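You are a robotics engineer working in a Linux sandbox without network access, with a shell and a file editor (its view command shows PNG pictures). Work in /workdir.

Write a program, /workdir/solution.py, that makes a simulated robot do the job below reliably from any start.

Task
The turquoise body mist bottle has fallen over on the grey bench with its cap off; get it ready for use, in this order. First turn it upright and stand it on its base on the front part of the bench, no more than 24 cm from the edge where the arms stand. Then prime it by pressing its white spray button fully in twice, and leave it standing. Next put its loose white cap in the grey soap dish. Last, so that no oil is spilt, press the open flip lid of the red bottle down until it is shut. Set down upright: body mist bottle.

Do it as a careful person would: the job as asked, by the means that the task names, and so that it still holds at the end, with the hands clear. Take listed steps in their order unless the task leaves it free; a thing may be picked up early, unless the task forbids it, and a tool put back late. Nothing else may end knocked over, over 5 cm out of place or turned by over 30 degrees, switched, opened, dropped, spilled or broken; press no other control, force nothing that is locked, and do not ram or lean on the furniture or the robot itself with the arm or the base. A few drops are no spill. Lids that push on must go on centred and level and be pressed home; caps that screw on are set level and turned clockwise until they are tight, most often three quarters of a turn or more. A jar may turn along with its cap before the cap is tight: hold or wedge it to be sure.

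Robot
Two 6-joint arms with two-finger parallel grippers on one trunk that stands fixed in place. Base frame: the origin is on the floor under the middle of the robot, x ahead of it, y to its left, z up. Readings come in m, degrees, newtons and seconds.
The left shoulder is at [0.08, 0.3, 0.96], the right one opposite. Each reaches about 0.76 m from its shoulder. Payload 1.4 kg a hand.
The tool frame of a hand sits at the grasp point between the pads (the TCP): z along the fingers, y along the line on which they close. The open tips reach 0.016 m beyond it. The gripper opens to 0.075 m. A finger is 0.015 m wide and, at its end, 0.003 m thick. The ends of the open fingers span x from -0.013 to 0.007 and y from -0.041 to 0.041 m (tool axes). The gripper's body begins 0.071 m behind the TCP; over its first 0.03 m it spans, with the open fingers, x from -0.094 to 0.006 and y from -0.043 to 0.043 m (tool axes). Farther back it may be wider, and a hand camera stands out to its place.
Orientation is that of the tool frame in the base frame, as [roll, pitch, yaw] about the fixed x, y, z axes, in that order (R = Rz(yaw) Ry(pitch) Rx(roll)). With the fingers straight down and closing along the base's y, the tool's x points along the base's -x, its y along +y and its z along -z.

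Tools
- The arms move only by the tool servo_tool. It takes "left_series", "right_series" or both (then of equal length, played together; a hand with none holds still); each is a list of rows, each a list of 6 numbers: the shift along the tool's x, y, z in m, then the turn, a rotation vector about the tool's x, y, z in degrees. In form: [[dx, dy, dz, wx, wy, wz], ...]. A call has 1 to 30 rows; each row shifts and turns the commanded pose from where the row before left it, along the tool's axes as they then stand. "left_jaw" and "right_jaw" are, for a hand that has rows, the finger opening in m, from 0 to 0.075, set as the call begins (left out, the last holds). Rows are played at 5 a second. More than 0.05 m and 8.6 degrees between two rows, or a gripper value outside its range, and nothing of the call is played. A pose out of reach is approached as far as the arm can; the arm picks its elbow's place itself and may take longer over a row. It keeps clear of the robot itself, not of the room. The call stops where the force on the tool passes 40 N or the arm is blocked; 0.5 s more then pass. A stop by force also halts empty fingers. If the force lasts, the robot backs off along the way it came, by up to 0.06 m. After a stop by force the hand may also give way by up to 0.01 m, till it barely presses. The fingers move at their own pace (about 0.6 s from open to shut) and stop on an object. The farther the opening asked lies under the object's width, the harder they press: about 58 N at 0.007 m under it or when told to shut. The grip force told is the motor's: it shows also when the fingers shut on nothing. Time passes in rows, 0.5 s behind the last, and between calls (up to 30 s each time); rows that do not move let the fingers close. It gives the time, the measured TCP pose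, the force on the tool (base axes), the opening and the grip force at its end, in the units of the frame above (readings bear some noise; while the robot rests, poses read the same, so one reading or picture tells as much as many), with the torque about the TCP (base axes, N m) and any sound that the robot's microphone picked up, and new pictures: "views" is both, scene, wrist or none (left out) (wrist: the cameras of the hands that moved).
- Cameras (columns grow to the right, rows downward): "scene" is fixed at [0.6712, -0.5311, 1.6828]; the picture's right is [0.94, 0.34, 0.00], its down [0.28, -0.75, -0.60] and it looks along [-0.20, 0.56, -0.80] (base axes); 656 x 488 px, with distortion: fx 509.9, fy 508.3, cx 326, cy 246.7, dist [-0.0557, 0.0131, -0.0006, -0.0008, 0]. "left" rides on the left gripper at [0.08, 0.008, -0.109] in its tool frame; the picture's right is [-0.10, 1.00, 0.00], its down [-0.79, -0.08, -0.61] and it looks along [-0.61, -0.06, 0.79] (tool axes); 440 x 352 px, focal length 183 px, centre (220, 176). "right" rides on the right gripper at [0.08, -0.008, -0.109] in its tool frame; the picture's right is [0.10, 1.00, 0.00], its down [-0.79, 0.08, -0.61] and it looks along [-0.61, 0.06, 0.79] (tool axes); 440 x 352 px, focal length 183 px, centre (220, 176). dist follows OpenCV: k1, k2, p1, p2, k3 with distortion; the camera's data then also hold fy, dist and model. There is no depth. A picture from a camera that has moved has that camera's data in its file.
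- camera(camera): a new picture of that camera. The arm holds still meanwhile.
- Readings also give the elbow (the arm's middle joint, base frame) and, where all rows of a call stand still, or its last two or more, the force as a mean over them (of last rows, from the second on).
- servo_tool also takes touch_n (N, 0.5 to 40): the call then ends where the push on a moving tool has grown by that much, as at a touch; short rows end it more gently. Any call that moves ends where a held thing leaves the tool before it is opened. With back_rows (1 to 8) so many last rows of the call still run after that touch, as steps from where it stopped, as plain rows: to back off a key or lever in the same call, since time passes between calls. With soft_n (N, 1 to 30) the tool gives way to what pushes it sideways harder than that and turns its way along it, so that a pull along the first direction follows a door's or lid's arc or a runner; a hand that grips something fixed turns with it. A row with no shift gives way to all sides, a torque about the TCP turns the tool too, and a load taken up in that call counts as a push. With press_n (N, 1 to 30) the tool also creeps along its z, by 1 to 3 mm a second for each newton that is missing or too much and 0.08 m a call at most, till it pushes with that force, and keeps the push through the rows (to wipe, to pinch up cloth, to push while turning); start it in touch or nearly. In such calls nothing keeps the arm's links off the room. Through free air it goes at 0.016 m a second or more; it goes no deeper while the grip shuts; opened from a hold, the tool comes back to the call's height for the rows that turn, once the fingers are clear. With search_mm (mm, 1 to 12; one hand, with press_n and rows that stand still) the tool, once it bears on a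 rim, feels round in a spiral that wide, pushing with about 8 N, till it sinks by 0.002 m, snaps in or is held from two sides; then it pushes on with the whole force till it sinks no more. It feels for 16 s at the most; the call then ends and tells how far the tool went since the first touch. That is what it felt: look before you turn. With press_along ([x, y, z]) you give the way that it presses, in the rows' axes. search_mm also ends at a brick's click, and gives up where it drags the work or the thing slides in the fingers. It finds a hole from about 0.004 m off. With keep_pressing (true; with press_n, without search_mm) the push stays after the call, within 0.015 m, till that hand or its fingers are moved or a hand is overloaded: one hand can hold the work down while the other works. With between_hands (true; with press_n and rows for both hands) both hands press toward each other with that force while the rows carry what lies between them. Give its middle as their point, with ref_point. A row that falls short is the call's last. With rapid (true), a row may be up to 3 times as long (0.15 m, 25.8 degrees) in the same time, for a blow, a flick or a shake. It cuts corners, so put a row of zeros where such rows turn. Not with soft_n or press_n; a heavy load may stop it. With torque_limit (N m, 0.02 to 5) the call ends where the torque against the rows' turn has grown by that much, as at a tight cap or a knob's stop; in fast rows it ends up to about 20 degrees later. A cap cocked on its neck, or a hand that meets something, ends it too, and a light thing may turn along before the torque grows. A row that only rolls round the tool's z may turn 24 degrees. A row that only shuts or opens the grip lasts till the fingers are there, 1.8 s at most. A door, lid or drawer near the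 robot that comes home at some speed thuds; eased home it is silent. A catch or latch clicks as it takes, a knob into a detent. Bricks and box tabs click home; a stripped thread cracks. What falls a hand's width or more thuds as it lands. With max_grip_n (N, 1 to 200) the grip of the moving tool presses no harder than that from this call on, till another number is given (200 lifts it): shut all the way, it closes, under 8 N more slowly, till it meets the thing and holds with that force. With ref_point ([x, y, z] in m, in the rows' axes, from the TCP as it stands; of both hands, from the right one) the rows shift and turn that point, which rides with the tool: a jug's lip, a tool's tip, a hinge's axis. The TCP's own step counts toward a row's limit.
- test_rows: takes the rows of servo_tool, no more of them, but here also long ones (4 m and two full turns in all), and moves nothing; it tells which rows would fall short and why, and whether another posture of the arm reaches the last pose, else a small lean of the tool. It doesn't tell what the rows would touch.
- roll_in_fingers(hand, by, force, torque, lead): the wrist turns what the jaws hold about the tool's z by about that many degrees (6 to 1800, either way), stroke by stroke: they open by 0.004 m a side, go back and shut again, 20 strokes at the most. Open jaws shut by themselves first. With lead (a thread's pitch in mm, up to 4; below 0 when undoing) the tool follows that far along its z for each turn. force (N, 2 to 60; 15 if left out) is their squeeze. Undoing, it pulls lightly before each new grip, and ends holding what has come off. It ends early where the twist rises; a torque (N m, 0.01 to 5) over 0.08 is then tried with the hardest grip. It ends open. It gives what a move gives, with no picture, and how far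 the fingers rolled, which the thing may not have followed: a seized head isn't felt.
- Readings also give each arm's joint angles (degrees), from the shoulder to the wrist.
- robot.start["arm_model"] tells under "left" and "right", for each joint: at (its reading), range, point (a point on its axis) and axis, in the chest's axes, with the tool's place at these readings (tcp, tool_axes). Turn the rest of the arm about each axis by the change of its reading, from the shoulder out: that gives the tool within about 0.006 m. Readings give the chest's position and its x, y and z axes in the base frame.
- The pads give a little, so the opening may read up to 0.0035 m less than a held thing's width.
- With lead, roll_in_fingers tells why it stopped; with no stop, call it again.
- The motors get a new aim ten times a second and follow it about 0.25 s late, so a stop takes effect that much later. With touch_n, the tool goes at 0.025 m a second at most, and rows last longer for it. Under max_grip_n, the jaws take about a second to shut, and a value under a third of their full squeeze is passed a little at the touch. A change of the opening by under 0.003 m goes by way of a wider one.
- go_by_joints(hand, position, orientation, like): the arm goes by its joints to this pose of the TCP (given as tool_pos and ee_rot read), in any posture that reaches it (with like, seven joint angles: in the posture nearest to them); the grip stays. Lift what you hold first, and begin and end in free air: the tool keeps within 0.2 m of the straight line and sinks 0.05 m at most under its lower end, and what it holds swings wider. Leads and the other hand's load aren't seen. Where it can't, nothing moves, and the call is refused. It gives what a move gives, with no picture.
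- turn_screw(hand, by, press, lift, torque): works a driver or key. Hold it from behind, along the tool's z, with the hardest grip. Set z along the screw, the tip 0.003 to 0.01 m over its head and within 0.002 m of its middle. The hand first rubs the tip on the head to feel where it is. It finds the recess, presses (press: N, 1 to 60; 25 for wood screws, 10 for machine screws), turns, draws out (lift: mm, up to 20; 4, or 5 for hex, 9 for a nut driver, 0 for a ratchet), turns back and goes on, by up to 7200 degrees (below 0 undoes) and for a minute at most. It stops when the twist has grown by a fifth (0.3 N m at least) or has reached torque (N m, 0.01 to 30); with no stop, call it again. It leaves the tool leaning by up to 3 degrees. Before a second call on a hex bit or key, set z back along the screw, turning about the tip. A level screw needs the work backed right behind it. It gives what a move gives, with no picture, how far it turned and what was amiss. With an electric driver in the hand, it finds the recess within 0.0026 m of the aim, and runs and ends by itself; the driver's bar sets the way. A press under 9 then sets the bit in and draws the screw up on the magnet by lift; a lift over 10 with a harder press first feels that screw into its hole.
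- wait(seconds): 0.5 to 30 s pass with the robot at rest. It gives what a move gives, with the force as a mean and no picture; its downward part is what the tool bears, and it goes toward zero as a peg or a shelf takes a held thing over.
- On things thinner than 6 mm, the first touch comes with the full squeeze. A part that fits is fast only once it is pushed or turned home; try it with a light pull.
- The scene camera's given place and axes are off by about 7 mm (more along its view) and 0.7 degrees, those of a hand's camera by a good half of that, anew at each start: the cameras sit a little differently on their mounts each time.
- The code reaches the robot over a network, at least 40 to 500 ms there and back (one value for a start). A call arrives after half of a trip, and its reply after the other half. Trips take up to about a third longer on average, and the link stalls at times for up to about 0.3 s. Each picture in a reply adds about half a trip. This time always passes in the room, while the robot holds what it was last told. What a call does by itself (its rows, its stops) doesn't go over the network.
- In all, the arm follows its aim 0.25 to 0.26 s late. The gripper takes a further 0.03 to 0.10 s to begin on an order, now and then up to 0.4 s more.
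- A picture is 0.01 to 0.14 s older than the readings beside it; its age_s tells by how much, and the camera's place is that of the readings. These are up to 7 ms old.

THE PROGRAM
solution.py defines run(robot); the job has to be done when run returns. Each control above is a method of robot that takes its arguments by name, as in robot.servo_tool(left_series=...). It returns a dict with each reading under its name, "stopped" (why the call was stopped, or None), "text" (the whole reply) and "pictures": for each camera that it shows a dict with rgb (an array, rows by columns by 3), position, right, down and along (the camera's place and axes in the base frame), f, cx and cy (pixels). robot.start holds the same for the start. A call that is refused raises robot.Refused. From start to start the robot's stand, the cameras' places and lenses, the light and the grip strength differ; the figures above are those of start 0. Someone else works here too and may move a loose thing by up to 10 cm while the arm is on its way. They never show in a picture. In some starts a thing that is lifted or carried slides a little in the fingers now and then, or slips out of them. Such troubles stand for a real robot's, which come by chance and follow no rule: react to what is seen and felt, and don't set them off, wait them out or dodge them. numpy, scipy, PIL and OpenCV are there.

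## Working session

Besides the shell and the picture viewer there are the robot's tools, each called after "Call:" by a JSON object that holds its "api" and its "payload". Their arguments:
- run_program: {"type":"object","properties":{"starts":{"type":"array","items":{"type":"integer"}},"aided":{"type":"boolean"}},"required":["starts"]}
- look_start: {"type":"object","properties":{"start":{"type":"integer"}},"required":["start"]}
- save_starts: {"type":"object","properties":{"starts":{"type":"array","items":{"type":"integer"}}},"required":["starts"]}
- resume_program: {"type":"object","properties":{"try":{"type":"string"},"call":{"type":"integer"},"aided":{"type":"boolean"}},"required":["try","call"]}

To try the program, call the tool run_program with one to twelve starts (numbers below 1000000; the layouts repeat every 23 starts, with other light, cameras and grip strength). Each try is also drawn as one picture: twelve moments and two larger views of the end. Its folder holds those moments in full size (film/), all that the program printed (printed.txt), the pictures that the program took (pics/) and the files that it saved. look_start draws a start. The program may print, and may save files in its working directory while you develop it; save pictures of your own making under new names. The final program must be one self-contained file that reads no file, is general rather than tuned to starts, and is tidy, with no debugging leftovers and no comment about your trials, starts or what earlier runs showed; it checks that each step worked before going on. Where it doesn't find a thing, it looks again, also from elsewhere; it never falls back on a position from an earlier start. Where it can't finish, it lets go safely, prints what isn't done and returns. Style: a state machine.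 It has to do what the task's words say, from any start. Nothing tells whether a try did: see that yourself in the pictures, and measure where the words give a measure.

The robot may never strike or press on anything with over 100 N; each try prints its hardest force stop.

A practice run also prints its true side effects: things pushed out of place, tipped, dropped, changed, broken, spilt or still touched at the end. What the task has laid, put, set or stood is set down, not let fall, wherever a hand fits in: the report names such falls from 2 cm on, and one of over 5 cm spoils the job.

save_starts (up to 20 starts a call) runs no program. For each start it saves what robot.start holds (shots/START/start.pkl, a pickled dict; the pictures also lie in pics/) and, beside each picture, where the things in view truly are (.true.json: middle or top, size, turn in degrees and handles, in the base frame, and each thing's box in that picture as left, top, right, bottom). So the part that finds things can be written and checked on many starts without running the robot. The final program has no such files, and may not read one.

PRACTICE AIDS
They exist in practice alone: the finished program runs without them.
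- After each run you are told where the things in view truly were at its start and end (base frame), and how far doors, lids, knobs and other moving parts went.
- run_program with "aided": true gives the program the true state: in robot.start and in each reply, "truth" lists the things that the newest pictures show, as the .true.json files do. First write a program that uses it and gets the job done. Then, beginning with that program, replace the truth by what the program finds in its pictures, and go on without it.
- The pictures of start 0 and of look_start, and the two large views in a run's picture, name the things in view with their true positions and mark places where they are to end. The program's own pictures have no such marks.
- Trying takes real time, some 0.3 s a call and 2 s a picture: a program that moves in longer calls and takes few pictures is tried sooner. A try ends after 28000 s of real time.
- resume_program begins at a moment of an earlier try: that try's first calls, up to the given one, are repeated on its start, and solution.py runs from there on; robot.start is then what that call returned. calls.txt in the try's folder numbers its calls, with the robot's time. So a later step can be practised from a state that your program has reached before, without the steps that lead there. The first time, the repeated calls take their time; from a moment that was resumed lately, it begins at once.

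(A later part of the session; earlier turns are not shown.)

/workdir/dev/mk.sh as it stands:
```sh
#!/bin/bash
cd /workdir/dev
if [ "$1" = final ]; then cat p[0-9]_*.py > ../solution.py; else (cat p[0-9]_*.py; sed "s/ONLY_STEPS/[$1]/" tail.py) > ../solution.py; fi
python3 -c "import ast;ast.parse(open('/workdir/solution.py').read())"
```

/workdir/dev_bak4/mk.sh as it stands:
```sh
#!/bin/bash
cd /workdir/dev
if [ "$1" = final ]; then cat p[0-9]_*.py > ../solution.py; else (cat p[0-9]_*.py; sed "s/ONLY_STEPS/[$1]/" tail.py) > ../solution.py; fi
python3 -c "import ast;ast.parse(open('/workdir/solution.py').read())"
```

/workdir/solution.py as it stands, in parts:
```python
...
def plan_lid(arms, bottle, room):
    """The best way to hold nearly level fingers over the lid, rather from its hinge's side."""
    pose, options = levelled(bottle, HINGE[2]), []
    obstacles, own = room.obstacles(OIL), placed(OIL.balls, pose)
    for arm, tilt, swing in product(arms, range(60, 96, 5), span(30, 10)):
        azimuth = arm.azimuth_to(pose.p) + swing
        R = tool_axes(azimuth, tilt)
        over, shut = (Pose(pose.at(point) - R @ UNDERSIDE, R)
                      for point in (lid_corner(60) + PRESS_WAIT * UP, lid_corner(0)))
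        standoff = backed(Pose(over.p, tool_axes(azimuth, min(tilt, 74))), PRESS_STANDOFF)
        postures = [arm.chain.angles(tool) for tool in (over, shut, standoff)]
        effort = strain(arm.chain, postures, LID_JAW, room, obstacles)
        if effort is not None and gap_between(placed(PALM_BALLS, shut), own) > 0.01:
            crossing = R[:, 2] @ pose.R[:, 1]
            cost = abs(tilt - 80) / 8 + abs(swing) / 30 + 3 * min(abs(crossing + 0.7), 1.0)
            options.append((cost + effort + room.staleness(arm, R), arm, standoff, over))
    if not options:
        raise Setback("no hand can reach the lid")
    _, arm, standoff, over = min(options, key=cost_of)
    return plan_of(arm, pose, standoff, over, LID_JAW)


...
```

```bash
cd /workdir; dev/mk.sh 3; sed -i 's/range(60, 96, 5), span(30, 10)/[100], span(30, 10)/' solution.py; grep -n "\[100\]" solution.py; cat dev/tail.py; cat sm.py; cat dg.sh
```

```text
1373:    for arm, tilt, swing in product(arms, [100], span(30, 10)):


# ---- dev only
import pickle as _pk, time as _tm
np.set_printoptions(precision=4, suppress=True, linewidth=200)
_F = open('dbg.txt', 'w'); _print = print
def _p(*a): _print(*a, file=_F, flush=True)
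def print(*a): _print(*a); _p('!!', *a)
_LOG = []; _T = {}; _VIEWS = []
_N = {MIST.name: 'body mist bottle', CAP.name: 'spray cap', DISH.name: 'soap dish', OIL.name: 'hair oil bottle'}
def _truth(r):
    for t in r.get('truth') or []: _T[t['name']] = t
def _brief():
    o = ''
    for k, n in (('M', 'body mist bottle'), ('C', 'spray cap'), ('R', 'hair oil bottle'), ('D', 'soap dish')):
        if n in _T: o += ' %s%s t%s' % (k, [round(1000 * x) for x in _T[n]['centre']], _T[n].get('tilt'))
    for k, n in (('b', 'body mist spray button'), ('l', 'hair oil flip lid')):
        if n in _T: o += ' %s=%s' % (k, _T[n].get('now'))
    return o.replace(', ', ',')
class _Proxy:
    def __init__(s, r): s.r = r; s.start = r.start; s.Refused = r.Refused; s.n = 0; _truth(r.start)
    def __getattr__(s, name):
        def call(**k):
            import sys
            f = sys._getframe(1); chain = []
            while f and f.f_code.co_name != '_run': chain.append(f.f_code.co_name); f = f.f_back
            r = getattr(s.r, name)(**k); s.n += 1; _truth(r)
            where = '/'.join([c for c in chain[::-1] if c not in ('play', 'follow', 'w', 'run')])
            _LOG.append((s.n, where, name, k, {a: b for a, b in r.items() if a != 'pictures'}, dict(_T)))
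            if name == 'servo_tool':
                side = 'left' if 'left_series' in k else 'right'
                _p('%3d t%.0f %s %s n%d %s g%.1f %s %s|%s' % (s.n, r['t'], where, side[0], len(k[side + '_series']), np.round(np.array(r[side + '_tool_pos']) * 1000, 1), 1000 * r[side + '_finger_gap'], r.get('heard') or '', r['stopped'] or '', _brief()))
            elif name == 'camera': _P[0] = (s.n, r['pictures']); _PICS[s.n] = r['pictures']
            return r
        return call
_P = [None]; _PICS = {}
def _say(tag, s):
    t = _T.get(_N[s.thing.name]); e = ''
    if t:
        c = s.pose.at([0, 0, {MIST.name: .081, CAP.name: .0245, DISH.name: .012, OIL.name: .0815}[s.thing.name]]); e = np.round((c - t['centre']) * 1000, 1)
    _p('    %s %s st%d sup%.2f seen%.2f p%s tilt%.1f az%.0f err%s' % (tag, s.thing.name, [x is s.stance for x in s.thing.stances].index(True), s.support, s.seen, np.round(s.pose.p * 1000), angle_between(s.pose.R[:, 2], UP), azimuth_of(s.pose.R[:, 2 if s.stance.tilt else 0]), e))
def _rec(tag, view, s, before=None):
    _VIEWS.append(dict(tag=tag, n=_P[0][0], pic=list(_P[0][1].values())[0], frame=tuple(view.frame), free=view.free, thing=s.thing.name, stance=[x is s.stance for x in s.thing.stances].index(True), pose=tuple(s.pose), sup=s.support, before=before and tuple(before.pose), truth=dict(_T)))
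_track, _held, _search, _follow = track, track_held, search, Arm.follow
def track(view, s, reach):
    o = _track(view, s, reach); _say('track', o); _rec('track', view, o, s); return o
def track_held(view, s, tool):
    o = _held(view, s, tool); _say('held', o); _rec('held', view, o, s)
    _p('      slid', np.round((tool.local(o.pose.p) - tool.local(s.pose.p)) * 1000, 1), 'swung %.1f' % angle_between(o.pose.R[:, 2], s.pose.R[:, 2])); return o
def search(view, thing, loose=False):
    o = _search(view, thing, loose)
    if o: _say('search', o[0]); _rec('search', view, o[0])
    return o
def w(self, path, free=True, **k):
    _follow(self, path, free, **k)
    _p('      miss', np.round((self.pose.p - self.chain.pose(path[-1]).p) * 1000, 1), 'dq', np.round(np.degrees(self.q - path[-1]), 2), 'bias', np.round(np.degrees(self.bias), 2))
Arm.follow = w
_lo, _hs = lid_opening, hinge_seen
def lid_opening(view, b):
    o = _lo(view, b); _p('    opening', o[0], 'corner', np.round(o[1].at(lid_corner(o[0])) * 1000, 1)); return o
def hinge_seen(view, p):
    o = _hs(view, p); _p('    hinge', np.round(o * 1000, 1)); _rec('hinge', view, Sighting(OIL, OIL.stances[0], p.shifted(o - p.at(HINGE)), 0, 0)); return o
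_ONLY = ONLY_STEPS
if _ONLY:
    _steps = Job.steps
    Job.steps = lambda s: [x for i, x in enumerate(_steps(s)) if i in _ONLY]
_run0 = run
_as = Job.after_setback
def _as2(s):
    import sys, traceback
    if not isinstance(sys.exc_info()[1], Setback): _print(traceback.format_exc())
    return _as(s)
Job.after_setback = _as2
def _run(robot):
    try: _run0(_Proxy(robot))
    finally: _pk.dump((_LOG, _VIEWS, robot.start, _PICS), open('log.pkl', 'wb')); _p('cpu', _tm.process_time())
run = _run
#!/usr/bin/env python3
"""sm.py NNN : one summary per start of an aided run"""
import sys,glob,pickle,re,numpy as np
for d in sorted(glob.glob('/workdir/runs/%s_*'%sys.argv[1])):
    L,V,st,P=pickle.load(open(d+'/log.pkl','rb')); o=[]; mt=0; rt=0; b=[]; lid=[]
    for n,where,name,k,r,T in L:
        M=T.get('body mist bottle',{}); R=T.get('hair oil bottle',{})
        if 'prime' in where: mt=max(mt,M.get('tilt',0))
        if 'shut_lid' in where: rt=max(rt,R.get('tilt',0))
        if 'press_button/push' in where: b.append('%.1f%s'%(1000*T.get('body mist spray button',{}).get('now',0),'c' if r.get('heard') else ''))
        if where.endswith('press_button'): b.append('|')
        if name=='servo_tool' and ('fold_lid' in where or 'press_lid' in where): lid.append('%.0f%s%s'%(T.get('hair oil flip lid',{}).get('now',-1),'^'*R.get('tilt',0),'c' if r.get('heard') else ''))
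        if where.endswith('let_go/grip'):
            nm='spray cap' if 'cap' in where else 'body mist bottle'; A=prev.get(nm); B=T.get(nm)
            if A and B: o.append('%s rel t%s->t%s d%s'%(nm[:5],A['tilt'],B['tilt'],np.round((np.array(B['centre'])-A['centre'])*1000).astype(int).tolist()))
        prev=T
    C=T.get('spray cap'); D=T.get('soap dish')
    sup=[v['sup'] for v in V if v['tag']=='track']
    print(d[14:],'; '.join(o),'| cap-dish',C and D and np.round((np.array(C['centre'])-D['centre'])*1000).astype(int).tolist(),'| btn',' '.join(b),'mt',mt,'| lid',' '.join(lid),'rt',rt,'| minsup %.2f'%min(sup or [0]))
#!/bin/bash
# dg.sh run [keep letters]  compact debug
K=${2:-MCRD}
python3 - "$1" "$K" <<'P'
import sys,re
K=sys.argv[2]; out=[]
for l in open(sys.argv[1]+'/dbg.txt'):
    l=l.rstrip()
    for k in 'MCRD':
        if k not in K: l=re.sub(r' %s\[[-0-9,]*\] t\S+'%k,'',l)
    if 'M' not in K: l=re.sub(r' b=\S+','',l)
    if 'R' not in K: l=re.sub(r' l=\S+','',l)
    if l.startswith('      miss'):
        out[-1]+=' '+(l if 'q' in K else l.split(' dq')[0]).strip(); continue
    out.append(l)
print('\n'.join(re.sub(r' +',' ',x).replace('[ ','[') for x in out))
P
```

Call:
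{"api": "run_program", "payload": {"starts": [70,16,62,69], "aided": true}}

```text
start 70: the program ran to its end; ended at 75 s after 33 calls; force stops 0; side effects: none; picture: runs/038_start70/film.png
truly, at the start (base frame, m): body mist bottle middle [0.599, 0.23, 0.872], turned -90.0 degrees; bench front top [0.648, 0.0, 0.85], turned -180.0 degrees; body mist spray button middle [0.506, 0.23, 0.872], slid to -0.0 (shut 0.0, open 0.005); spray cap middle [0.62, -0.11, 0.874], turned -180.0 degrees; soap dish middle [0.72, -0.2, 0.862], turned -180.0 degrees; hair oil flip lid middle [0.72, 0.003, 1.031], turned to 60.0 degrees (shut 0.0, open 150.0); soap sliver middle [0.72, -0.2, 0.863], turned -174.0 degrees; hair oil bottle middle [0.72, -0.01, 0.932], turned 0.0 degrees
truly, at the end (base frame, m): body mist bottle middle [0.599, 0.23, 0.872], turned -90.0 degrees; bench front top [0.648, 0.0, 0.85], turned -180.0 degrees; body mist spray button middle [0.506, 0.23, 0.872], slid to -0.0 (shut 0.0, open 0.005); spray cap middle [0.62, -0.11, 0.874], turned -180.0 degrees; soap dish middle [0.72, -0.2, 0.862], turned -180.0 degrees; hair oil flip lid middle [0.72, -0.01, 1.02], turned to -0.0 degrees (shut 0.0, open 150.0); soap sliver middle [0.72, -0.2, 0.863], turned -174.0 degrees
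truly, parts that move: body mist spray button slides from 0 (shut) to 5 (open) mm: -0 at the start, -0 to -0 on the way, -0 at the end; hair oil flip lid turns from 0 (shut) to 150 (open) degrees: 60 at the start, -0 to 60 on the way, -0 at the end; conditioner pump slides from 0 (shut) to 14 (open) mm: -0 at the start, -0 to -0 on the way, -0 at the end
The job is done.

start 16: the program ran to its end; ended at 179 s after 76 calls; force stops 0; side effects: none; picture: runs/038_start16/film.png
truly, at the start (base frame, m): body mist bottle middle [0.599, 0.23, 0.872], turned -90.0 degrees; bench front top [0.648, 0.0, 0.85], turned -180.0 degrees; body mist spray button middle [0.506, 0.23, 0.872], slid to -0.0 (shut 0.0, open 0.005); spray cap middle [0.62, -0.11, 0.874], turned -180.0 degrees; soap dish middle [0.72, -0.2, 0.862], turned -180.0 degrees; hair oil flip lid middle [0.72, 0.003, 1.031], turned to 60.0 degrees (shut 0.0, open 150.0); soap sliver middle [0.72, -0.2, 0.863], turned -174.0 degrees; hair oil bottle middle [0.72, -0.01, 0.932], turned 0.0 degrees
truly, at the end (base frame, m): body mist bottle middle [0.599, 0.23, 0.872], turned -90.0 degrees; bench front top [0.648, 0.0, 0.85], turned -180.0 degrees; body mist spray button middle [0.506, 0.23, 0.872], slid to -0.0 (shut 0.0, open 0.005); spray cap middle [0.62, -0.11, 0.874], turned -180.0 degrees; soap dish middle [0.72, -0.2, 0.862], turned -180.0 degrees; hair oil flip lid middle [0.72, -0.01, 1.02], turned to -0.0 degrees (shut 0.0, open 150.0); soap sliver middle [0.72, -0.2, 0.863], turned -174.0 degrees
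truly, parts that move: body mist spray button slides from 0 (shut) to 5 (open) mm: -0 at the start, -0 to -0 on the way, -0 at the end; hair oil flip lid turns from 0 (shut) to 150 (open) degrees: 60 at the start, -0 to 60 on the way, -0 at the end; conditioner pump slides from 0 (shut) to 14 (open) mm: -0 at the start, -0 to -0 on the way, -0 at the end
shut_lid: the red bottle is not where it was seen
shut_lid: the red bottle is not where it was seen
shut_lid: the red bottle is not where it was seen
The job is done.

start 62: the program ran to its end; ended at 402 s after 145 calls; force stops 0; side effects: none; picture: runs/038_start62/film.png
truly, at the start (base frame, m): body mist bottle middle [0.599, 0.23, 0.872], turned -90.0 degrees; bench front top [0.648, 0.0, 0.85], turned -180.0 degrees; body mist spray button middle [0.506, 0.23, 0.872], slid to -0.0 (shut 0.0, open 0.005); spray cap middle [0.62, -0.11, 0.874], turned -180.0 degrees; soap dish middle [0.72, -0.2, 0.862], turned -180.0 degrees; hair oil flip lid middle [0.72, 0.003, 1.031], turned to 60.0 degrees (shut 0.0, open 150.0); soap sliver middle [0.72, -0.2, 0.863], turned -174.0 degrees; hair oil bottle middle [0.72, -0.01, 0.932], turned 0.0 degrees
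truly, at the end (base frame, m): body mist bottle middle [0.599, 0.23, 0.872], turned -90.0 degrees; bench front top [0.648, 0.0, 0.85], turned -180.0 degrees; body mist spray button middle [0.506, 0.23, 0.872], slid to -0.0 (shut 0.0, open 0.005); spray cap middle [0.62, -0.11, 0.874], turned -180.0 degrees; soap dish middle [0.72, -0.2, 0.862], turned -180.0 degrees; hair oil flip lid middle [0.72, -0.01, 1.02], turned to -0.0 degrees (shut 0.0, open 150.0); soap sliver middle [0.72, -0.2, 0.863], turned -174.0 degrees
truly, parts that move: body mist spray button slides from 0 (shut) to 5 (open) mm: -0 at the start, -0 to -0 on the way, -0 at the end; hair oil flip lid turns from 0 (shut) to 150 (open) degrees: 60 at the start, -0 to 60 on the way, -0 at the end; conditioner pump slides from 0 (shut) to 14 (open) mm: -0 at the start, -0 to -0 on the way, -0 at the end
shut_lid: the lid has not stayed shut
shut_lid: no hand comes to rest before the red bottle
shut_lid: the red bottle is not where it was seen
shut_lid: the red bottle is not where it was seen
shut_lid: the red bottle is not where it was seen
shut_lid: no hand comes to rest before the red bottle
shut_lid: the red bottle is not where it was seen
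Not done: shutting the red bottle's lid.

start 69: the program ran to its end; ended at 64 s after 32 calls; force stops 0; side effects: none; picture: runs/038_start69/film.png
truly, at the start (base frame, m): body mist bottle middle [0.549, 0.18, 0.872], turned -90.0 degrees; bench front top [0.598, -0.05, 0.85], turned -180.0 degrees; body mist spray button middle [0.456, 0.18, 0.872], slid to -0.0 (shut 0.0, open 0.005); spray cap middle [0.57, -0.16, 0.874], turned -180.0 degrees; soap dish middle [0.67, -0.25, 0.862], turned -180.0 degrees; hair oil flip lid middle [0.67, -0.047, 1.031], turned to 60.0 degrees (shut 0.0, open 150.0); soap sliver middle [0.67, -0.25, 0.863], turned -174.0 degrees; hair oil bottle middle [0.67, -0.06, 0.932], turned 0.0 degrees; top bench drawer middle [0.727, 0.452, 0.729], slid to -0.0 (shut 0.0, open 0.475); rolled towel middle [0.619, -0.385, 0.513], turned -87.0 degrees
truly, at the end (base frame, m): body mist bottle middle [0.713, 0.204, 0.872], turned 147.0 degrees; bench front top [0.598, -0.05, 0.85], turned -180.0 degrees; body mist spray button middle [0.662, 0.127, 0.872], slid to -0.0 (shut 0.0, open 0.005); spray cap middle [0.57, -0.16, 0.874], turned -180.0 degrees; soap dish middle [0.67, -0.25, 0.862], turned -180.0 degrees; hair oil flip lid middle [0.67, -0.06, 1.02], turned to -0.0 degrees (shut 0.0, open 150.0); soap sliver middle [0.67, -0.25, 0.863], turned -174.0 degrees; hair oil bottle middle [0.67, -0.06, 0.932], turned 0.0 degrees
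truly, parts that move: body mist spray button slides from 0 (shut) to 5 (open) mm: -0 at the start, -0 to -0 on the way, -0 at the end; hair oil flip lid turns from 0 (shut) to 150 (open) degrees: 60 at the start, -0 to 60 on the way, -0 at the end; top bench drawer slides from 0 (shut) to 475 (open) mm: -0 at the start, -0 to -0 on the way, -0 at the end; conditioner pump slides from 0 (shut) to 14 (open) mm: -0 at the start, -0 to -0 on the way, -0 at the end
The job is done.
```

```bash
cd /workdir; python3 sm.py 038; ./dg.sh runs/038_start16 R | cut -c1-170 | head -70
```

```text
038_start16  | cap-dish [-100, 90, 12] | btn  mt 0 | lid 60 59 52 43 15 -0c -0 -0 rt 0 | minsup 0.31
038_start62  | cap-dish [-100, 90, 12] | btn  mt 0 | lid 60 60 60 56 46 18 -0c -0 -0 rt 7 | minsup 0.29
038_start69  | cap-dish [-100, 90, 12] | btn  mt 0 | lid 60 60 60 52 44 31 13 -0c -0 -0 rt 0 | minsup 0.46
038_start70  | cap-dish [-100, 90, 12] | btn  mt 0 | lid 60 60 60 53 39 25 16 -0c -0 -0 rt 0 | minsup 0.54
 2 t4 begin/glide l n11 [339.1 330.3 929.1] g75.0 | R[720,-10,932] t0 l=60.0 miss [-0.8 -0.3 -0.9]
 4 t7 begin/glide r n11 [339.4 -330.5 929.3] g75.0 | R[720,-10,932] t0 l=60.0 miss [-0.5 0.2 -0.7]
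 search body mist bottle st1 sup0.86 seen1.00 p[691. 241. 872.] tilt90.4 az-180 err[11. 11. -0.5]
 search red bottle st2 sup0.69 seen1.00 p[732. -0. 850.] tilt0.6 az1 err[11.5 9.5 -0.5]
 search soap dish st0 sup0.64 seen1.00 p[733. -189. 850.] tilt0.1 az179 err[13. 11.1 -0.5]
 search cap st0 sup0.71 seen1.00 p[633. -101. 850.] tilt0.1 az0 err[13.3 9.5 0.2]
 6 t15 shut_lid/approach/travel l n30 [647.6 121.7 1038.7] g4.5 | R[720,-10,932] t0 l=60.0
 7 t18 shut_lid/approach/travel l n8 [679.6 42.3 1089.4] g4.5 | R[720,-10,932] t0 l=60.0 miss [-0.1 -0.1 3.8]
 track red bottle st2 sup0.70 seen0.39 p[717. -4. 817.] tilt4.6 az2 err[3.9 5.9 -33.4]
 9 t21 shut_lid/close_in/glide l n8 [688.4 36.7 1049.7] g4.5 | R[720,-10,932] t0 l=60.0 miss [-0.6 0.6 -1.1]
 10 t24 shut_lid/close_in/glide l n11 [710.5 21.7 1043.4] g4.5 | R[720,-10,932] t0 l=60.0 miss [0.1 0.3 0. ]
 track red bottle st2 sup0.65 seen0.52 p[722. -1. 817.] tilt6.7 az3 err[11.1 5.6 -34.1]
 12 t26 shut_lid/close_in/glide l n6 [721.7 16.9 1042.4] g4.5 | R[720,-10,932] t0 l=60.0 miss [-0.1 0.9 -0.2]
 13 t28 shut_lid/close_in/glide l n9 [743.5 2.9 1035.4] g4.5 | R[720,-10,932] t0 l=60.0 miss [-0. 0.9 0.2]
 track red bottle st2 sup0.45 seen0.52 p[731. -6. 819.] tilt6.0 az1 err[18.9 2. -32.1]
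 search red bottle st2 sup0.66 seen1.00 p[734. -5. 820.] tilt0.6 az1 err[13.3 5. -30.6]
!! shut_lid: the red bottle is not where it was seen
 16 t32 recover/draw_back l n11 [712.9 25.8 1051.5] g4.5 | R[720,-10,932] t0 l=60.0 miss [1.2 -1.3 -2. ]
 17 t39 review/park/travel l n30 [394.3 319.2 923.3] g4.5 | R[720,-10,932] t0 l=60.0
 18 t41 review/park/travel l n7 [340. 331.4 930. ] g4.5 | R[720,-10,932] t0 l=60.0 miss [0.1 0.7 -0. ]
 search body mist bottle st1 sup0.86 seen1.00 p[691. 241. 872.] tilt90.4 az-180 err[11.1 10.8 -0.3]
 search red bottle st2 sup0.68 seen1.00 p[732. 0. 850.] tilt0.6 az1 err[11.4 9.6 -0.4]
 search soap dish st0 sup0.63 seen1.00 p[733. -189. 850.] tilt0.0 az-1 err[12.9 11. -0.1]
 search cap st0 sup0.70 seen1.00 p[633. -101. 850.] tilt0.1 az0 err[13.3 9.5 0.1]
 20 t49 shut_lid/approach/travel l n30 [643.2 117.1 1036.7] g4.5 | R[720,-10,932] t0 l=60.0
 21 t52 shut_lid/approach/travel l n11 [675.2 32.4 1086.6] g4.5 | R[720,-10,932] t0 l=60.0 miss [0.6 -0.8 0.9]
 track red bottle st2 sup0.70 seen0.40 p[717. -3. 817.] tilt4.9 az3 err[4.2 6.9 -34.1]
 23 t55 shut_lid/approach/travel l n10 [692.3 50.4 1052.7] g4.5 | R[720,-10,932] t0 l=60.0 miss [-0.4 0.2 1. ]
 track red bottle st2 sup0.61 seen0.59 p[718. -6. 820.] tilt7.2 az6 err[8.2 3.2 -30.8]
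 25 t59 shut_lid/approach/travel l n11 [690.5 25.8 1052.6] g4.5 | R[720,-10,932] t0 l=60.0 miss [1.1 -0.9 -2.2]
 track red bottle st2 sup0.60 seen0.56 p[719. -2. 818.] tilt6.7 az4 err[7.8 5.4 -32.7]
 27 t64 shut_lid/close_in/glide l n13 [716. 13.3 1043.9] g4.5 | R[720,-10,932] t0 l=60.0 miss [-0. 0.5 -0.1]
 track red bottle st2 sup0.60 seen0.52 p[724. -1. 817.] tilt5.6 az1 err[11.8 6.1 -33.5]
 29 t66 shut_lid/close_in/glide l n9 [742. 4.4 1034.6] g4.5 | R[720,-10,932] t0 l=60.0 miss [-0.3 0. -1.5]
 track red bottle st2 sup0.49 seen0.49 p[731. -3. 817.] tilt6.0 az1 err[18.6 4.3 -33.5]
 search red bottle st1 sup0.65 seen1.00 p[734. -4. 822.] tilt0.8 az-1 err[13.2 6.5 -28.5]
!! shut_lid: the red bottle is not where it was seen
 32 t70 recover/draw_back l n11 [708.2 22.2 1052.6] g4.5 | R[720,-10,932] t0 l=60.0 miss [1.1 -0.6 -0.1]
 33 t77 review/park/travel l n30 [340.8 330.2 937.5] g4.5 | R[720,-10,932] t0 l=60.0
 34 t78 review/park/travel l n4 [339.9 330.4 929.1] g4.5 | R[720,-10,932] t0 l=60.0 miss [-0. -0.1 -0.9]
 search body mist bottle st1 sup0.86 seen1.00 p[691. 241. 872.] tilt90.4 az-180 err[11.1 10.9 -0.5]
 search red bottle st2 sup0.69 seen1.00 p[732. 0. 850.] tilt0.5 az1 err[11.4 9.6 -0.5]
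 search soap dish st0 sup0.64 seen1.00 p[733. -189. 850.] tilt0.0 az-0 err[12.9 11. -0.4]
 search cap st0 sup0.72 seen1.00 p[633. -100. 849.] tilt0.1 az-0 err[13.1 9.6 -0.1]
 36 t86 shut_lid/approach/travel l n30 [643.2 116.7 1034.9] g4.5 | R[720,-10,932] t0 l=60.0
 37 t89 shut_lid/approach/travel l n11 [675.2 32.6 1085.7] g4.5 | R[720,-10,932] t0 l=60.0 miss [0.5 -0.7 0.1]
 track red bottle st2 sup0.71 seen0.40 p[716. -3. 818.] tilt5.1 az2 err[2.8 7.1 -33.2]
 39 t93 shut_lid/approach/travel l n11 [691.7 51.1 1052.5] g4.5 | R[720,-10,932] t0 l=60.0 miss [-0.5 -0.1 -0.1]
 track red bottle st2 sup0.64 seen0.59 p[718. -6. 820.] tilt7.1 az5 err[7.6 2.8 -31. ]
 41 t101 shut_lid/approach/park/travel l n30 [354.4 326.8 930.6] g4.5 | R[720,-10,932] t0 l=60.0
 42 t102 shut_lid/approach/park/travel l n4 [340.2 330.2 929.2] g4.5 | R[720,-10,932] t0 l=60.0 miss [0.2 0.1 -0.8]
 43 t109 shut_lid/approach/travel r n30 [610.3 -55.5 1085.5] g4.1 | R[720,-10,932] t0 l=60.0
 44 t112 shut_lid/approach/travel r n12 [685.8 -13.8 1055.8] g4.1 | R[720,-10,932] t0 l=60.0 miss [0. -0.5 1.2]
 track red bottle st1 sup0.31 seen0.61 p[725. -18. 847.] tilt1.6 az-180 err[3.8 -6. -3.1]
 search red bottle st2 sup0.68 seen1.00 p[731. -7. 822.] tilt0.5 az1 err[10. 2.6 -28.6]
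 track red bottle st0 sup0.40 seen0.45 p[738. -16. 835.] tilt2.2 az-6 err[15.4 -4.1 -15.7]
 search red bottle st2 sup0.69 seen1.00 p[731. -7. 822.] tilt0.5 az1 err[10. 2.6 -28.6]
!! shut_lid: the red bottle is not where it was seen
 48 t120 recover/draw_back r n11 [648.2 -19.2 1090.8] g4.1 | R[720,-10,932] t0 l=60.0 miss [1.1 0.8 -0.8]
 49 t126 review/park/travel r n30 [434.6 -299.7 943.8] g4.1 | R[720,-10,932] t0 l=60.0
 50 t129 review/park/travel r n11 [339.8 -330.1 931.7] g4.1 | R[720,-10,932] t0 l=60.0 miss [-0.1 0.6 1.7]
 search body mist bottle st1 sup0.86 seen1.00 p[691. 241. 872.] tilt90.4 az-180 err[11. 10.8 -0.3]
 search red bottle st2 sup0.69 seen1.00 p[732. 0. 850.] tilt0.5 az1 err[11.3 9.7 -0.6]
 search soap dish st0 sup0.62 seen1.00 p[733. -189. 850.] tilt0.0 az179 err[12.7 11.1 -0.2]
 search cap st0 sup0.71 seen1.00 p[633. -101. 850.] tilt0.1 az-0 err[13.2 9.5 0.1]
 52 t137 shut_lid/approach/travel l n30 [643.7 117.1 1036.7] g4.5 | R[720,-10,932] t0 l=60.0
 53 t140 shut_lid/approach/travel l n11 [675. 34. 1084.8] g4.5 | R[720,-10,932] t0 l=60.0 miss [0. -0.3 -0.7]
 track red bottle st2 sup0.69 seen0.42 p[725. -10. 814.] tilt5.2 az6 err[12.2 0.4 -36.9]
 55 t143 shut_lid/close_in/glide l n8 [692.9 22.7 1046.6] g4.5 | R[720,-10,932] t0 l=60.0 miss [-0.4 0.1 -0.7]
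 56 t146 shut_lid/close_in/glide l n11 [716.1 11.5 1040.5] g4.5 | R[720,-10,932] t0 l=60.0 miss [-0.8 -0.3 0.7]
```

```bash
cd /workdir; ./dg.sh runs/038_start62 R | grep -v "search \(body\|soap\|cap\)" | grep -v "review/park" | cut -c1-150 | head -130
```

```text
 2 t4 begin/glide l n11 [338.3 330.9 929.5] g75.0 | R[720,-10,932] t0 l=60.0 miss [-1.6 0.2 -0.5]
 4 t7 begin/glide r n11 [339.2 -330.3 929.1] g75.0 | R[720,-10,932] t0 l=60.0 miss [-0.7 0.4 -0.9]
 search red bottle st2 sup0.73 seen1.00 p[714. -39. 849.] tilt0.5 az2 err[-6.8 -29.2 -1.2]
 6 t16 shut_lid/approach/travel l n30 [629.1 112.2 1027.8] g5.5 | R[720,-10,932] t0 l=60.0
 7 t18 shut_lid/approach/travel l n10 [663.3 6.1 1085.1] g5.5 | R[720,-10,932] t0 l=60.0 miss [0.1 -1.4 0.2]
 track red bottle st0 sup0.34 seen0.36 p[754. -21. 829.] tilt1.1 az-1 err[34.7 -9.1 -21.8]
 search red bottle st2 sup0.73 seen1.00 p[714. -40. 849.] tilt0.5 az2 err[-6.8 -29.2 -1. ]
 track red bottle st2 sup0.70 seen0.39 p[716. -3. 817.] tilt5.3 az2 err[3.6 6.2 -34.3]
 10 t25 shut_lid/approach/travel l n8 [694.6 49.6 1055.3] g5.5 | R[720,-10,932] t0 l=60.0 miss [1.1 -0.2 3.9]
 track red bottle st2 sup0.62 seen0.58 p[718. -4. 820.] tilt7.3 az5 err[8. 4. -31.3]
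 12 t28 shut_lid/close_in/glide l n8 [698.3 31.3 1050.5] g5.5 | R[720,-10,932] t0 l=60.0 miss [-0.5 0.7 -2.2]
 13 t31 shut_lid/close_in/glide l n11 [719.1 16.9 1044.7] g5.5 | R[720,-10,932] t0 l=60.0 miss [-1.2 0.7 -0.6]
 track red bottle st2 sup0.61 seen0.52 p[721. -0. 818.] tilt7.4 az2 err[10.6 6. -32.9]
 15 t34 shut_lid/close_in/glide l n9 [745.2 3.5 1035. ] g5.5 | R[720,-10,932] t0 l=60.0 miss [-0.4 -0.4 -1.4]
 track red bottle st2 sup0.50 seen0.50 p[732. -4. 819.] tilt6.4 az1 err[20.6 3.2 -31.8]
 opening 60 corner [752.4 0.4 1013.7]
 hinge [749.2 6.3 982.6]
 17 t37 shut_lid/fold_lid/glide l n7 [750.6 3.4 1031. ] g5.5 | R[720,-10,932] t0 l=60.0 miss [-0.7 -0.1 -1.4]
 18 t40 shut_lid/fold_lid/settle l n13 [751.1 2.9 1032. ] g5.5 | R[720,-10,932] t0 l=60.0 miss [-0.2 -0.6 -0.4]
 19 t43 shut_lid/fold_lid/glide l n10 [751.1 3.1 1023.2] g5.5 | R[720,-10,932] t0 l=59.7 miss [-0.1 -0.4 0.8]
 20 t44 shut_lid/fold_lid/trace l n6 [750.2 -2.9 1022.9] g5.5 | R[720,-10,932] t0 l=56.4 miss [-0.3 0.5 6. ]
 hinge [751.7 3. 982.8]
 22 t46 shut_lid/fold_lid/trace l n6 [749.8 -8.2 1020.9] g5.5 | R[720,-10,932] t0 l=45.8 miss [0.2 0.6 8.4]
 hinge [748.6 7.8 982.6]
 24 t48 shut_lid/fold_lid/trace l n6 [749.9 -11.9 1012.1] g5.5 | R[720,-10,932] t0 l=17.7 miss [-0.2 -0.3 5.1]
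 hinge [749.4 14.8 982. ]
 26 t50 shut_lid/fold_lid/trace l n6 [750.5 -22.9 1008.3] g5.5 click | R[720,-10,932] t0 l=-0.0 miss [1.4 0.6 3.9]
 27 t52 shut_lid/press_lid/push l n4 [750.2 -23. 1007.9] g5.5 | R[720,-10,932] t0 l=-0.0
 28 t54 shut_lid/press_lid/push l n5 [749.9 -22.8 1008.1] g5.5 | R[720,-10,932] t0 l=-0.0
 29 t56 shut_lid/draw_back l n9 [752.7 -20.5 1033.7] g5.5 | R[720,-10,932] t0 l=-0.0 miss [1.7 -0. 0.6]
 30 t59 shut_lid/draw_back l n13 [718.5 5.1 1015.2] g5.5 | R[720,-20,933] t7 l=-0.0 miss [-3.2 1. -11.6]
 opening 70 corner [752.5 2.6 1009.7]
!! shut_lid: the lid has not stayed shut
 32 t62 recover/draw_back l n11 [687.1 27.9 1035.8] g5.5 | R[720,-10,932] t0 l=-0.0 miss [0.3 -0.3 2.6]
 search red bottle st0 sup0.82 seen1.00 p[714. -40. 849.] tilt0.6 az0 err[-7.3 -29.9 -1.4]
 35 t77 shut_lid/approach/travel l n30 [627.3 108.6 1027.3] g5.5 | R[720,-10,932] t0 l=-0.0
 36 t80 shut_lid/approach/travel l n13 [657.3 -1.9 1085.9] g5.5 | R[720,-10,932] t0 l=-0.0 miss [-0.7 -0.8 1.3]
 track red bottle st1 sup0.30 seen0.51 p[723. -7. 826.] tilt4.3 az-175 err[9.1 4. -24.8]
 search red bottle st0 sup0.82 seen1.00 p[714. -40. 849.] tilt0.7 az0 err[-7.3 -29.8 -1.5]
 track red bottle st0 sup0.67 seen0.28 p[737. -10. 810.] tilt2.3 az7 err[20.1 0.6 -40.5]
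 39 t86 shut_lid/approach/travel l n8 [689.8 30.7 1046.8] g5.5 | R[720,-10,932] t0 l=-0.0 miss [-0.3 1.6 1.3]
 track red bottle st0 sup0.67 seen0.44 p[738. -11. 817.] tilt1.5 az-172 err[18.6 0.8 -33.8]
 41 t94 shut_lid/approach/park/travel l n30 [403.1 316. 932.8] g5.5 | R[720,-10,932] t0 l=-0.0
 42 t96 shut_lid/approach/park/travel l n8 [340.7 331.6 930.1] g5.5 | R[720,-10,932] t0 l=-0.0 miss [0.8 0.9 0.1]
 43 t102 shut_lid/approach/travel r n30 [664.7 -106.9 1020.5] g5.7 | R[720,-10,932] t0 l=-0.0
 44 t104 shut_lid/approach/travel r n7 [690.3 -47.8 1054.4] g5.7 | R[720,-10,932] t0 l=-0.0 miss [-0.8 0.7 1.8]
 track red bottle st0 sup0.59 seen0.48 p[728. -18. 846.] tilt2.5 az2 err[4.3 -6.3 -4.9]
 46 t112 shut_lid/approach/park/travel r n30 [392.3 -316.6 932.9] g5.7 | R[720,-10,932] t0 l=-0.0
 47 t114 shut_lid/approach/park/travel r n7 [339.9 -331.8 930. ] g5.7 | R[720,-10,932] t0 l=-0.0 miss [-0. -1.1 0. ]
 48 t121 shut_lid/approach/travel l n30 [637.3 108.7 1032.7] g5.5 | R[720,-10,932] t0 l=-0.0
 49 t124 shut_lid/approach/travel l n11 [665.2 21. 1082.8] g5.5 | R[720,-10,932] t0 l=-0.0 miss [1.6 -0.7 2. ]
 track red bottle st0 sup0.66 seen0.30 p[732. -2. 811.] tilt0.6 az7 err[11.8 7.6 -39. ]
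 search red bottle st0 sup0.82 seen1.00 p[725. -17. 855.] tilt0.7 az1 err[3.8 -6.8 4.1]
 track red bottle st0 sup0.67 seen0.29 p[720. 2. 814.] tilt0.2 az-177 err[0.5 12.6 -36.4]
!! shut_lid: no hand comes to rest before the red bottle
 52 t131 recover/draw_back l n11 [632.7 40.3 1117.4] g5.5 | R[720,-10,932] t0 l=-0.0 miss [0.9 -0.1 -1.3]
 search red bottle st0 sup0.82 seen1.00 p[714. -40. 849.] tilt0.6 az1 err[-7.3 -29.9 -1.5]
 56 t147 shut_lid/approach/travel l n30 [629.4 108.1 1027.5] g5.5 | R[720,-10,932] t0 l=-0.0
 57 t151 shut_lid/approach/travel l n13 [658. -2.7 1084.5] g5.5 | R[720,-10,932] t0 l=-0.0 miss [0.7 -0.8 -0. ]
 track red bottle st2 sup0.29 seen0.51 p[730. -9. 825.] tilt3.9 az-173 err[15. 2.1 -25.7]
 search red bottle st0 sup0.83 seen1.00 p[714. -39. 849.] tilt0.7 az0 err[-7. -29.5 -1.6]
 track red bottle st0 sup0.69 seen0.30 p[741. -12. 810.] tilt2.5 az13 err[24.3 -0.2 -40.8]
 60 t157 shut_lid/approach/travel l n9 [693.6 31.3 1041.8] g5.5 | R[720,-10,932] t0 l=-0.0 miss [0.6 1.6 -3.3]
 track red bottle st0 sup0.65 seen0.45 p[729. -5. 818.] tilt2.8 az-176 err[12.7 4.9 -32.6]
 62 t165 shut_lid/approach/park/travel l n30 [389.5 318.7 931.4] g5.5 | R[720,-10,932] t0 l=-0.0
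 63 t167 shut_lid/approach/park/travel l n7 [339.6 331.3 929. ] g5.5 | R[720,-10,932] t0 l=-0.0 miss [-0.3 0.6 -1. ]
 64 t173 shut_lid/approach/travel r n30 [664.8 -107.3 1022.2] g5.7 | R[720,-10,932] t0 l=-0.0
 65 t175 shut_lid/approach/travel r n7 [689.3 -48.2 1052.8] g5.7 | R[720,-10,932] t0 l=-0.0 miss [-0.2 0.2 -0.6]
 track red bottle st0 sup0.61 seen0.51 p[730. -14. 846.] tilt2.2 az177 err[7.7 -2.5 -4.5]
 67 t178 shut_lid/close_in/glide r n7 [678.5 -48.9 1076.8] g5.7 | R[720,-10,932] t0 l=-0.0 miss [1.3 -0. -3.3]
 68 t181 shut_lid/close_in/glide r n11 [698.4 -35.2 1074.6] g5.7 | R[720,-10,932] t0 l=-0.0 miss [-0.4 -0.7 1.9]
 track red bottle st0 sup0.51 seen0.35 p[732. -18. 846.] tilt2.6 az175 err[10. -4.5 -4.8]
 70 t184 shut_lid/close_in/glide r n10 [722.5 -19.4 1063.7] g5.7 | R[720,-10,932] t0 l=-0.0 miss [-0.7 0.5 -1.4]
 track red bottle st0 sup0.37 seen0.37 p[729. -17. 846.] tilt1.8 az174 err[9.2 -4.6 -4.8]
 search red bottle st0 sup0.54 seen1.00 p[729. -18. 855.] tilt0.9 az0 err[7.5 -8.3 4.3]
!! shut_lid: the red bottle is not where it was seen
 73 t188 recover/draw_back r n10 [690.3 -43. 1080.2] g5.7 | R[720,-10,932] t0 l=-0.0 miss [0.1 0.1 -1.8]
 search red bottle st0 sup0.82 seen1.00 p[714. -40. 849.] tilt0.7 az1 err[-7.3 -29.8 -1.5]
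 77 t206 shut_lid/approach/travel l n30 [625.8 108.7 1027.4] g5.5 | R[720,-10,932] t0 l=-0.0
 78 t209 shut_lid/approach/travel l n13 [657.3 -2.9 1085.1] g5.5 | R[720,-10,932] t0 l=-0.0 miss [0.3 -0.5 0.6]
 track red bottle st2 sup0.30 seen0.51 p[723. -6. 826.] tilt4.5 az-175 err[9.5 5.8 -24.7]
 search red bottle st0 sup0.82 seen1.00 p[714. -40. 849.] tilt0.6 az0 err[-7.2 -29.8 -1.4]
 track red bottle st0 sup0.69 seen0.28 p[732. -4. 811.] tilt2.4 az5 err[15.1 5.4 -39.1]
 81 t215 shut_lid/approach/travel l n8 [685.5 33.3 1049.3] g5.5 | R[720,-10,932] t0 l=-0.0 miss [-0.3 1. 2.3]
 track red bottle st0 sup0.64 seen0.43 p[728. -5. 816.] tilt2.6 az4 err[12. 5.2 -34.3]
 83 t219 shut_lid/close_in/glide l n13 [709.6 17.4 1037.5] g5.5 | R[720,-10,932] t0 l=-0.0 miss [-1.4 0.9 -5.2]
 track red bottle st0 sup0.65 seen0.37 p[728. -3. 815.] tilt3.6 az2 err[13.3 5.8 -35.3]
 85 t221 shut_lid/close_in/glide l n5 [715.6 19.3 1041.5] g5.5 | R[720,-10,932] t0 l=-0.0 miss [-0.9 -0.2 -0.2]
 86 t224 shut_lid/close_in/glide l n9 [738.3 6. 1035.8] g5.5 | R[720,-10,932] t0 l=-0.0 miss [-0.1 1.1 1.5]
 track red bottle st0 sup0.58 seen0.36 p[731. -8. 817.] tilt5.7 az4 err[19.5 1.8 -33.5]
 search red bottle st0 sup0.80 seen1.00 p[735. -10. 823.] tilt0.6 az0 err[14.2 -0.3 -27.6]
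!! shut_lid: the red bottle is not where it was seen
 89 t227 recover/draw_back l n10 [704.3 26.4 1054.6] g5.5 | R[720,-10,932] t0 l=-0.0 miss [0. 0. 0.9]
 search red bottle st0 sup0.82 seen1.00 p[714. -40. 849.] tilt0.7 az1 err[-7.2 -29.6 -1.6]
 93 t243 shut_lid/approach/travel r n30 [576.6 -62.5 1121.7] g5.7 | R[720,-10,932] t0 l=-0.0
 94 t246 shut_lid/approach/travel r n10 [652.1 -32.4 1084.6] g5.7 | R[720,-10,932] t0 l=-0.0 miss [0.4 -0.5 0.1]
 track red bottle st0 sup0.66 seen0.43 p[733. -18. 845.] tilt1.4 az175 err[13.3 -6.3 -5.7]
 96 t250 shut_lid/approach/travel r n11 [678.4 -49.1 1078. ] g5.7 | R[720,-10,932] t0 l=-0.0 miss [0.1 0.1 -2.7]
 track red bottle st0 sup0.54 seen0.44 p[734. -15. 845.] tilt2.2 az176 err[11.9 -2.5 -5.1]
 98 t254 shut_lid/close_in/glide r n13 [699.9 -30. 1071.7] g5.7 | R[720,-10,932] t0 l=-0.0 miss [-0.6 0. -0.3]
 track red bottle st0 sup0.34 seen0.34 p[730. -22. 845.] tilt3.3 az172 err[7. -9.1 -5.5]
 search red bottle st0 sup0.63 seen1.00 p[732. -13. 846.] tilt0.7 az0 err[11.2 -2.8 -4.9]
!! shut_lid: the red bottle is not where it was seen
101 t257 recover/draw_back r n10 [665.2 -47.9 1098.1] g5.7 | R[720,-10,932] t0 l=-0.0 miss [0.8 0.9 -0.1]
 search red bottle st0 sup0.82 seen1.00 p[713. -40. 849.] tilt0.6 az0 err[-7.5 -30. -1.4]
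105 t275 shut_lid/approach/travel l n30 [629.4 113. 1028.1] g5.5 | R[720,-10,932] t0 l=-0.0
106 t277 shut_lid/approach/travel l n10 [662.5 6.7 1086.6] g5.5 | R[720,-10,932] t0 l=-0.0 miss [-0.1 0.3 2. ]
 track red bottle st2 sup0.29 seen0.51 p[742. -20. 821.] tilt4.1 az-170 err[28.2 -9.2 -29.7]
 search red bottle st0 sup0.81 seen1.00 p[713. -40. 849.] tilt0.6 az1 err[-7.4 -30.1 -1.4]
 track red bottle st0 sup0.69 seen0.27 p[724. -5. 813.] tilt3.3 az-175 err[8.8 4.3 -37.4]
109 t288 shut_lid/approach/park/travel l n30 [424.5 300.3 941.3] g5.5 | R[720,-10,932] t0 l=-0.0
110 t290 shut_lid/approach/park/travel l n10 [339.7 330.4 930.4] g5.5 | R[720,-10,932] t0 l=-0.0 miss [-0.2 -0.2 0.4]
111 t297 shut_lid/approach/travel r n30 [692.1 -67.3 1047. ] g5.7 | R[720,-10,932] t0 l=-0.0
112 t298 shut_lid/approach/travel r n4 [695. -58.2 1048.1] g5.7 | R[720,-10,932] t0 l=-0.0 miss [1. -0.4 -0.4]
 track red bottle st0 sup0.66 seen0.53 p[728. -15. 845.] tilt2.2 az-1 err[6.4 -2.7 -5.1]
114 t306 shut_lid/approach/park/travel r n30 [367.2 -324.2 931.7] g5.7 | R[720,-10,932] t0 l=-0.0
115 t308 shut_lid/approach/park/travel r n5 [341.4 -332.3 930. ] g5.7 | R[720,-10,932] t0 l=-0.0 miss [1.5 -1.6 0. ]
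116 t314 shut_lid/approach/travel l n30 [642.1 117.9 1032.3] g5.5 | R[720,-10,932] t0 l=-0.0
117 t317 shut_lid/approach/travel l n8 [674.7 36.8 1081.1] g5.5 | R[720,-10,932] t0 l=-0.0 miss [0.5 0.6 0.6]
 track red bottle st0 sup0.76 seen0.32 p[726. -11. 813.] tilt3.4 az-172 err[10.4 0.8 -37.3]
119 t324 shut_lid/approach/park/travel l n30 [417.4 307.7 938.2] g5.5 | R[720,-10,932] t0 l=-0.0
120 t327 shut_lid/approach/park/travel l n9 [340.8 330.7 929.5] g5.5 | R[720,-10,932] t0 l=-0.0 miss [0.9 0. -0.5]
121 t334 shut_lid/approach/travel r n30 [687.3 -73.5 1039. ] g5.7 | R[720,-10,932] t0 l=-0.0
122 t335 shut_lid/approach/travel r n5 [694.9 -55.9 1050.4] g5.7 | R[720,-10,932] t0 l=-0.0 miss [-0.2 0.6 1.5]
 track red bottle st0 sup0.67 seen0.51 p[727. -18. 845.] tilt2.3 az2 err[5. -5.8 -5.3]
!! shut_lid: no hand comes to rest before the red bottle
124 t339 recover/draw_back r n11 [668.2 -84.2 1085.4] g5.7 | R[720,-10,932] t0 l=-0.0 miss [0.1 1.1 -0.9]
 search red bottle st0 sup0.82 seen1.00 p[714. -40. 849.] tilt0.7 az0 err[-7.1 -29.7 -1.6]
128 t356 shut_lid/approach/travel l n30 [630.9 113.3 1029.4] g5.5 | R[720,-10,932] t0 l=-0.0
129 t359 shut_lid/approach/travel l n9 [663.3 6.8 1087.2] g5.5 | R[720,-10,932] t0 l=-0.0 miss [0.3 0.1 2.8]
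```

```bash
cd /workdir; ./dg.sh runs/038_start62 Rq | sed -n '/^ 24 t48/,/^ 32 t62/p' | cut -c1-220; grep -n "range(60" dev_bak*/p5_plan.py; grep -h "shut_lid/draw_back" -A1 runs/036_*/dbg.txt | grep miss | cut -c1-40 | paste - - | head -14
```

```text
 24 t48 shut_lid/fold_lid/trace l n6 [749.9 -11.9 1012.1] g5.5 | R[720,-10,932] t0 l=17.7 miss [-0.2 -0.3 5.1] dq [-0.06 0.09 -0.36 -0.79 -0.43 -0.05] bias [-0.07 -0.05 -0.17 -0.01 -0.07 0.02]
 hinge [749.4 14.8 982. ]
 26 t50 shut_lid/fold_lid/trace l n6 [750.5 -22.9 1008.3] g5.5 click | R[720,-10,932] t0 l=-0.0 miss [1.4 0.6 3.9] dq [-0.06 0.4 -1.3 0.49 0.08 0.01] bias [-0.07 -0.05 -0.17 -0.01 -0.07 0.02]
 27 t52 shut_lid/press_lid/push l n4 [750.2 -23. 1007.9] g5.5 | R[720,-10,932] t0 l=-0.0
 28 t54 shut_lid/press_lid/push l n5 [749.9 -22.8 1008.1] g5.5 | R[720,-10,932] t0 l=-0.0
 29 t56 shut_lid/draw_back l n9 [752.7 -20.5 1033.7] g5.5 | R[720,-10,932] t0 l=-0.0 miss [1.7 -0. 0.6] dq [0. 0.89 -1.82 0.83 0.21 0.02] bias [-0.07 -0.31 0.38 -0.26 -0.07 0.02]
 30 t59 shut_lid/draw_back l n13 [718.5 5.1 1015.2] g5.5 | R[720,-20,933] t7 l=-0.0 miss [-3.2 1. -11.6] dq [-0. -0.16 2.25 -1.26 -0.1 -0.01] bias [-0.07 -0.27 -0.3 0.11 -0.04 0.02]
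 opening 70 corner [752.5 2.6 1009.7]
!! shut_lid: the lid has not stayed shut
 32 t62 recover/draw_back l n11 [687.1 27.9 1035.8] g5.5 | R[720,-10,932] t0 l=-0.0 miss [0.3 -0.3 2.6] dq [0.06 -0.06 -0.21 -0.02 0.22 0.07] bias [-0.09 -0.25 -0.23 0.12 -0.1 0.02]
dev_bak2/p5_plan.py:346:    for arm, tilt, swing in product(arms, range(60, 87, 5), span(30, 10)):
dev_bak3/p5_plan.py:346:    for arm, tilt, swing in product(arms, range(60, 87, 5), span(30, 10)):
dev_bak4/p5_plan.py:347:    for arm, tilt, swing in product(arms, range(60, 87, 5), span(30, 10)):
      miss [0.7 0.1 0.4] dq [-0.05  0.04	      miss [ 0.4  0.1 -2.9] dq [ 0.    0
      miss [-0.3 -0.9 -1. ] dq [ 0.    0	      miss [0.2 0.1 0.1] dq [ 0.02  0.07
      miss [ 0.1 -0.5 -2.9] dq [ 0.    0	      miss [ 1.   0.  -0.3] dq [ 0.06  0
      miss [ 0.7 -0.3 -0.1] dq [ 0.    0	      miss [ 0.7 -0.5 -0.7] dq [ 0.06  0
      miss [ 0.6 -0.   0.6] dq [ 0.    0	      miss [ 0.1  0.5 -1.2] dq [-0.06  0
      miss [ 0.6 -0.4 -2.3] dq [ 0.13  0	      miss [ 0.1  0.7 -1.5] dq [ 0.06 -0
      miss [-0.1  0.8 -1.5] dq [-0.   -0	      miss [0.6 0.5 0.5] dq [-0.06  0.09
      miss [-0.2 -0.7 -0.2] dq [ 0.    0	      miss [-0.  -0.2 -9.8] dq [0.02 0.5
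      miss [ 0.2 -0.4 -1.9] dq [ 0.    0	      miss [ 0.9  1.  -0.9] dq [-0.09  0
      miss [ 0.3 -0.4 -1.2] dq [ 0.    0	      miss [ 0.4 -0.2 -1.8] dq [-0.01  0
      miss [ 0.2 -0.7 -0.5] dq [-0.    0	      miss [-0.3 -0.1 -3.1] dq [-0.06  0
```

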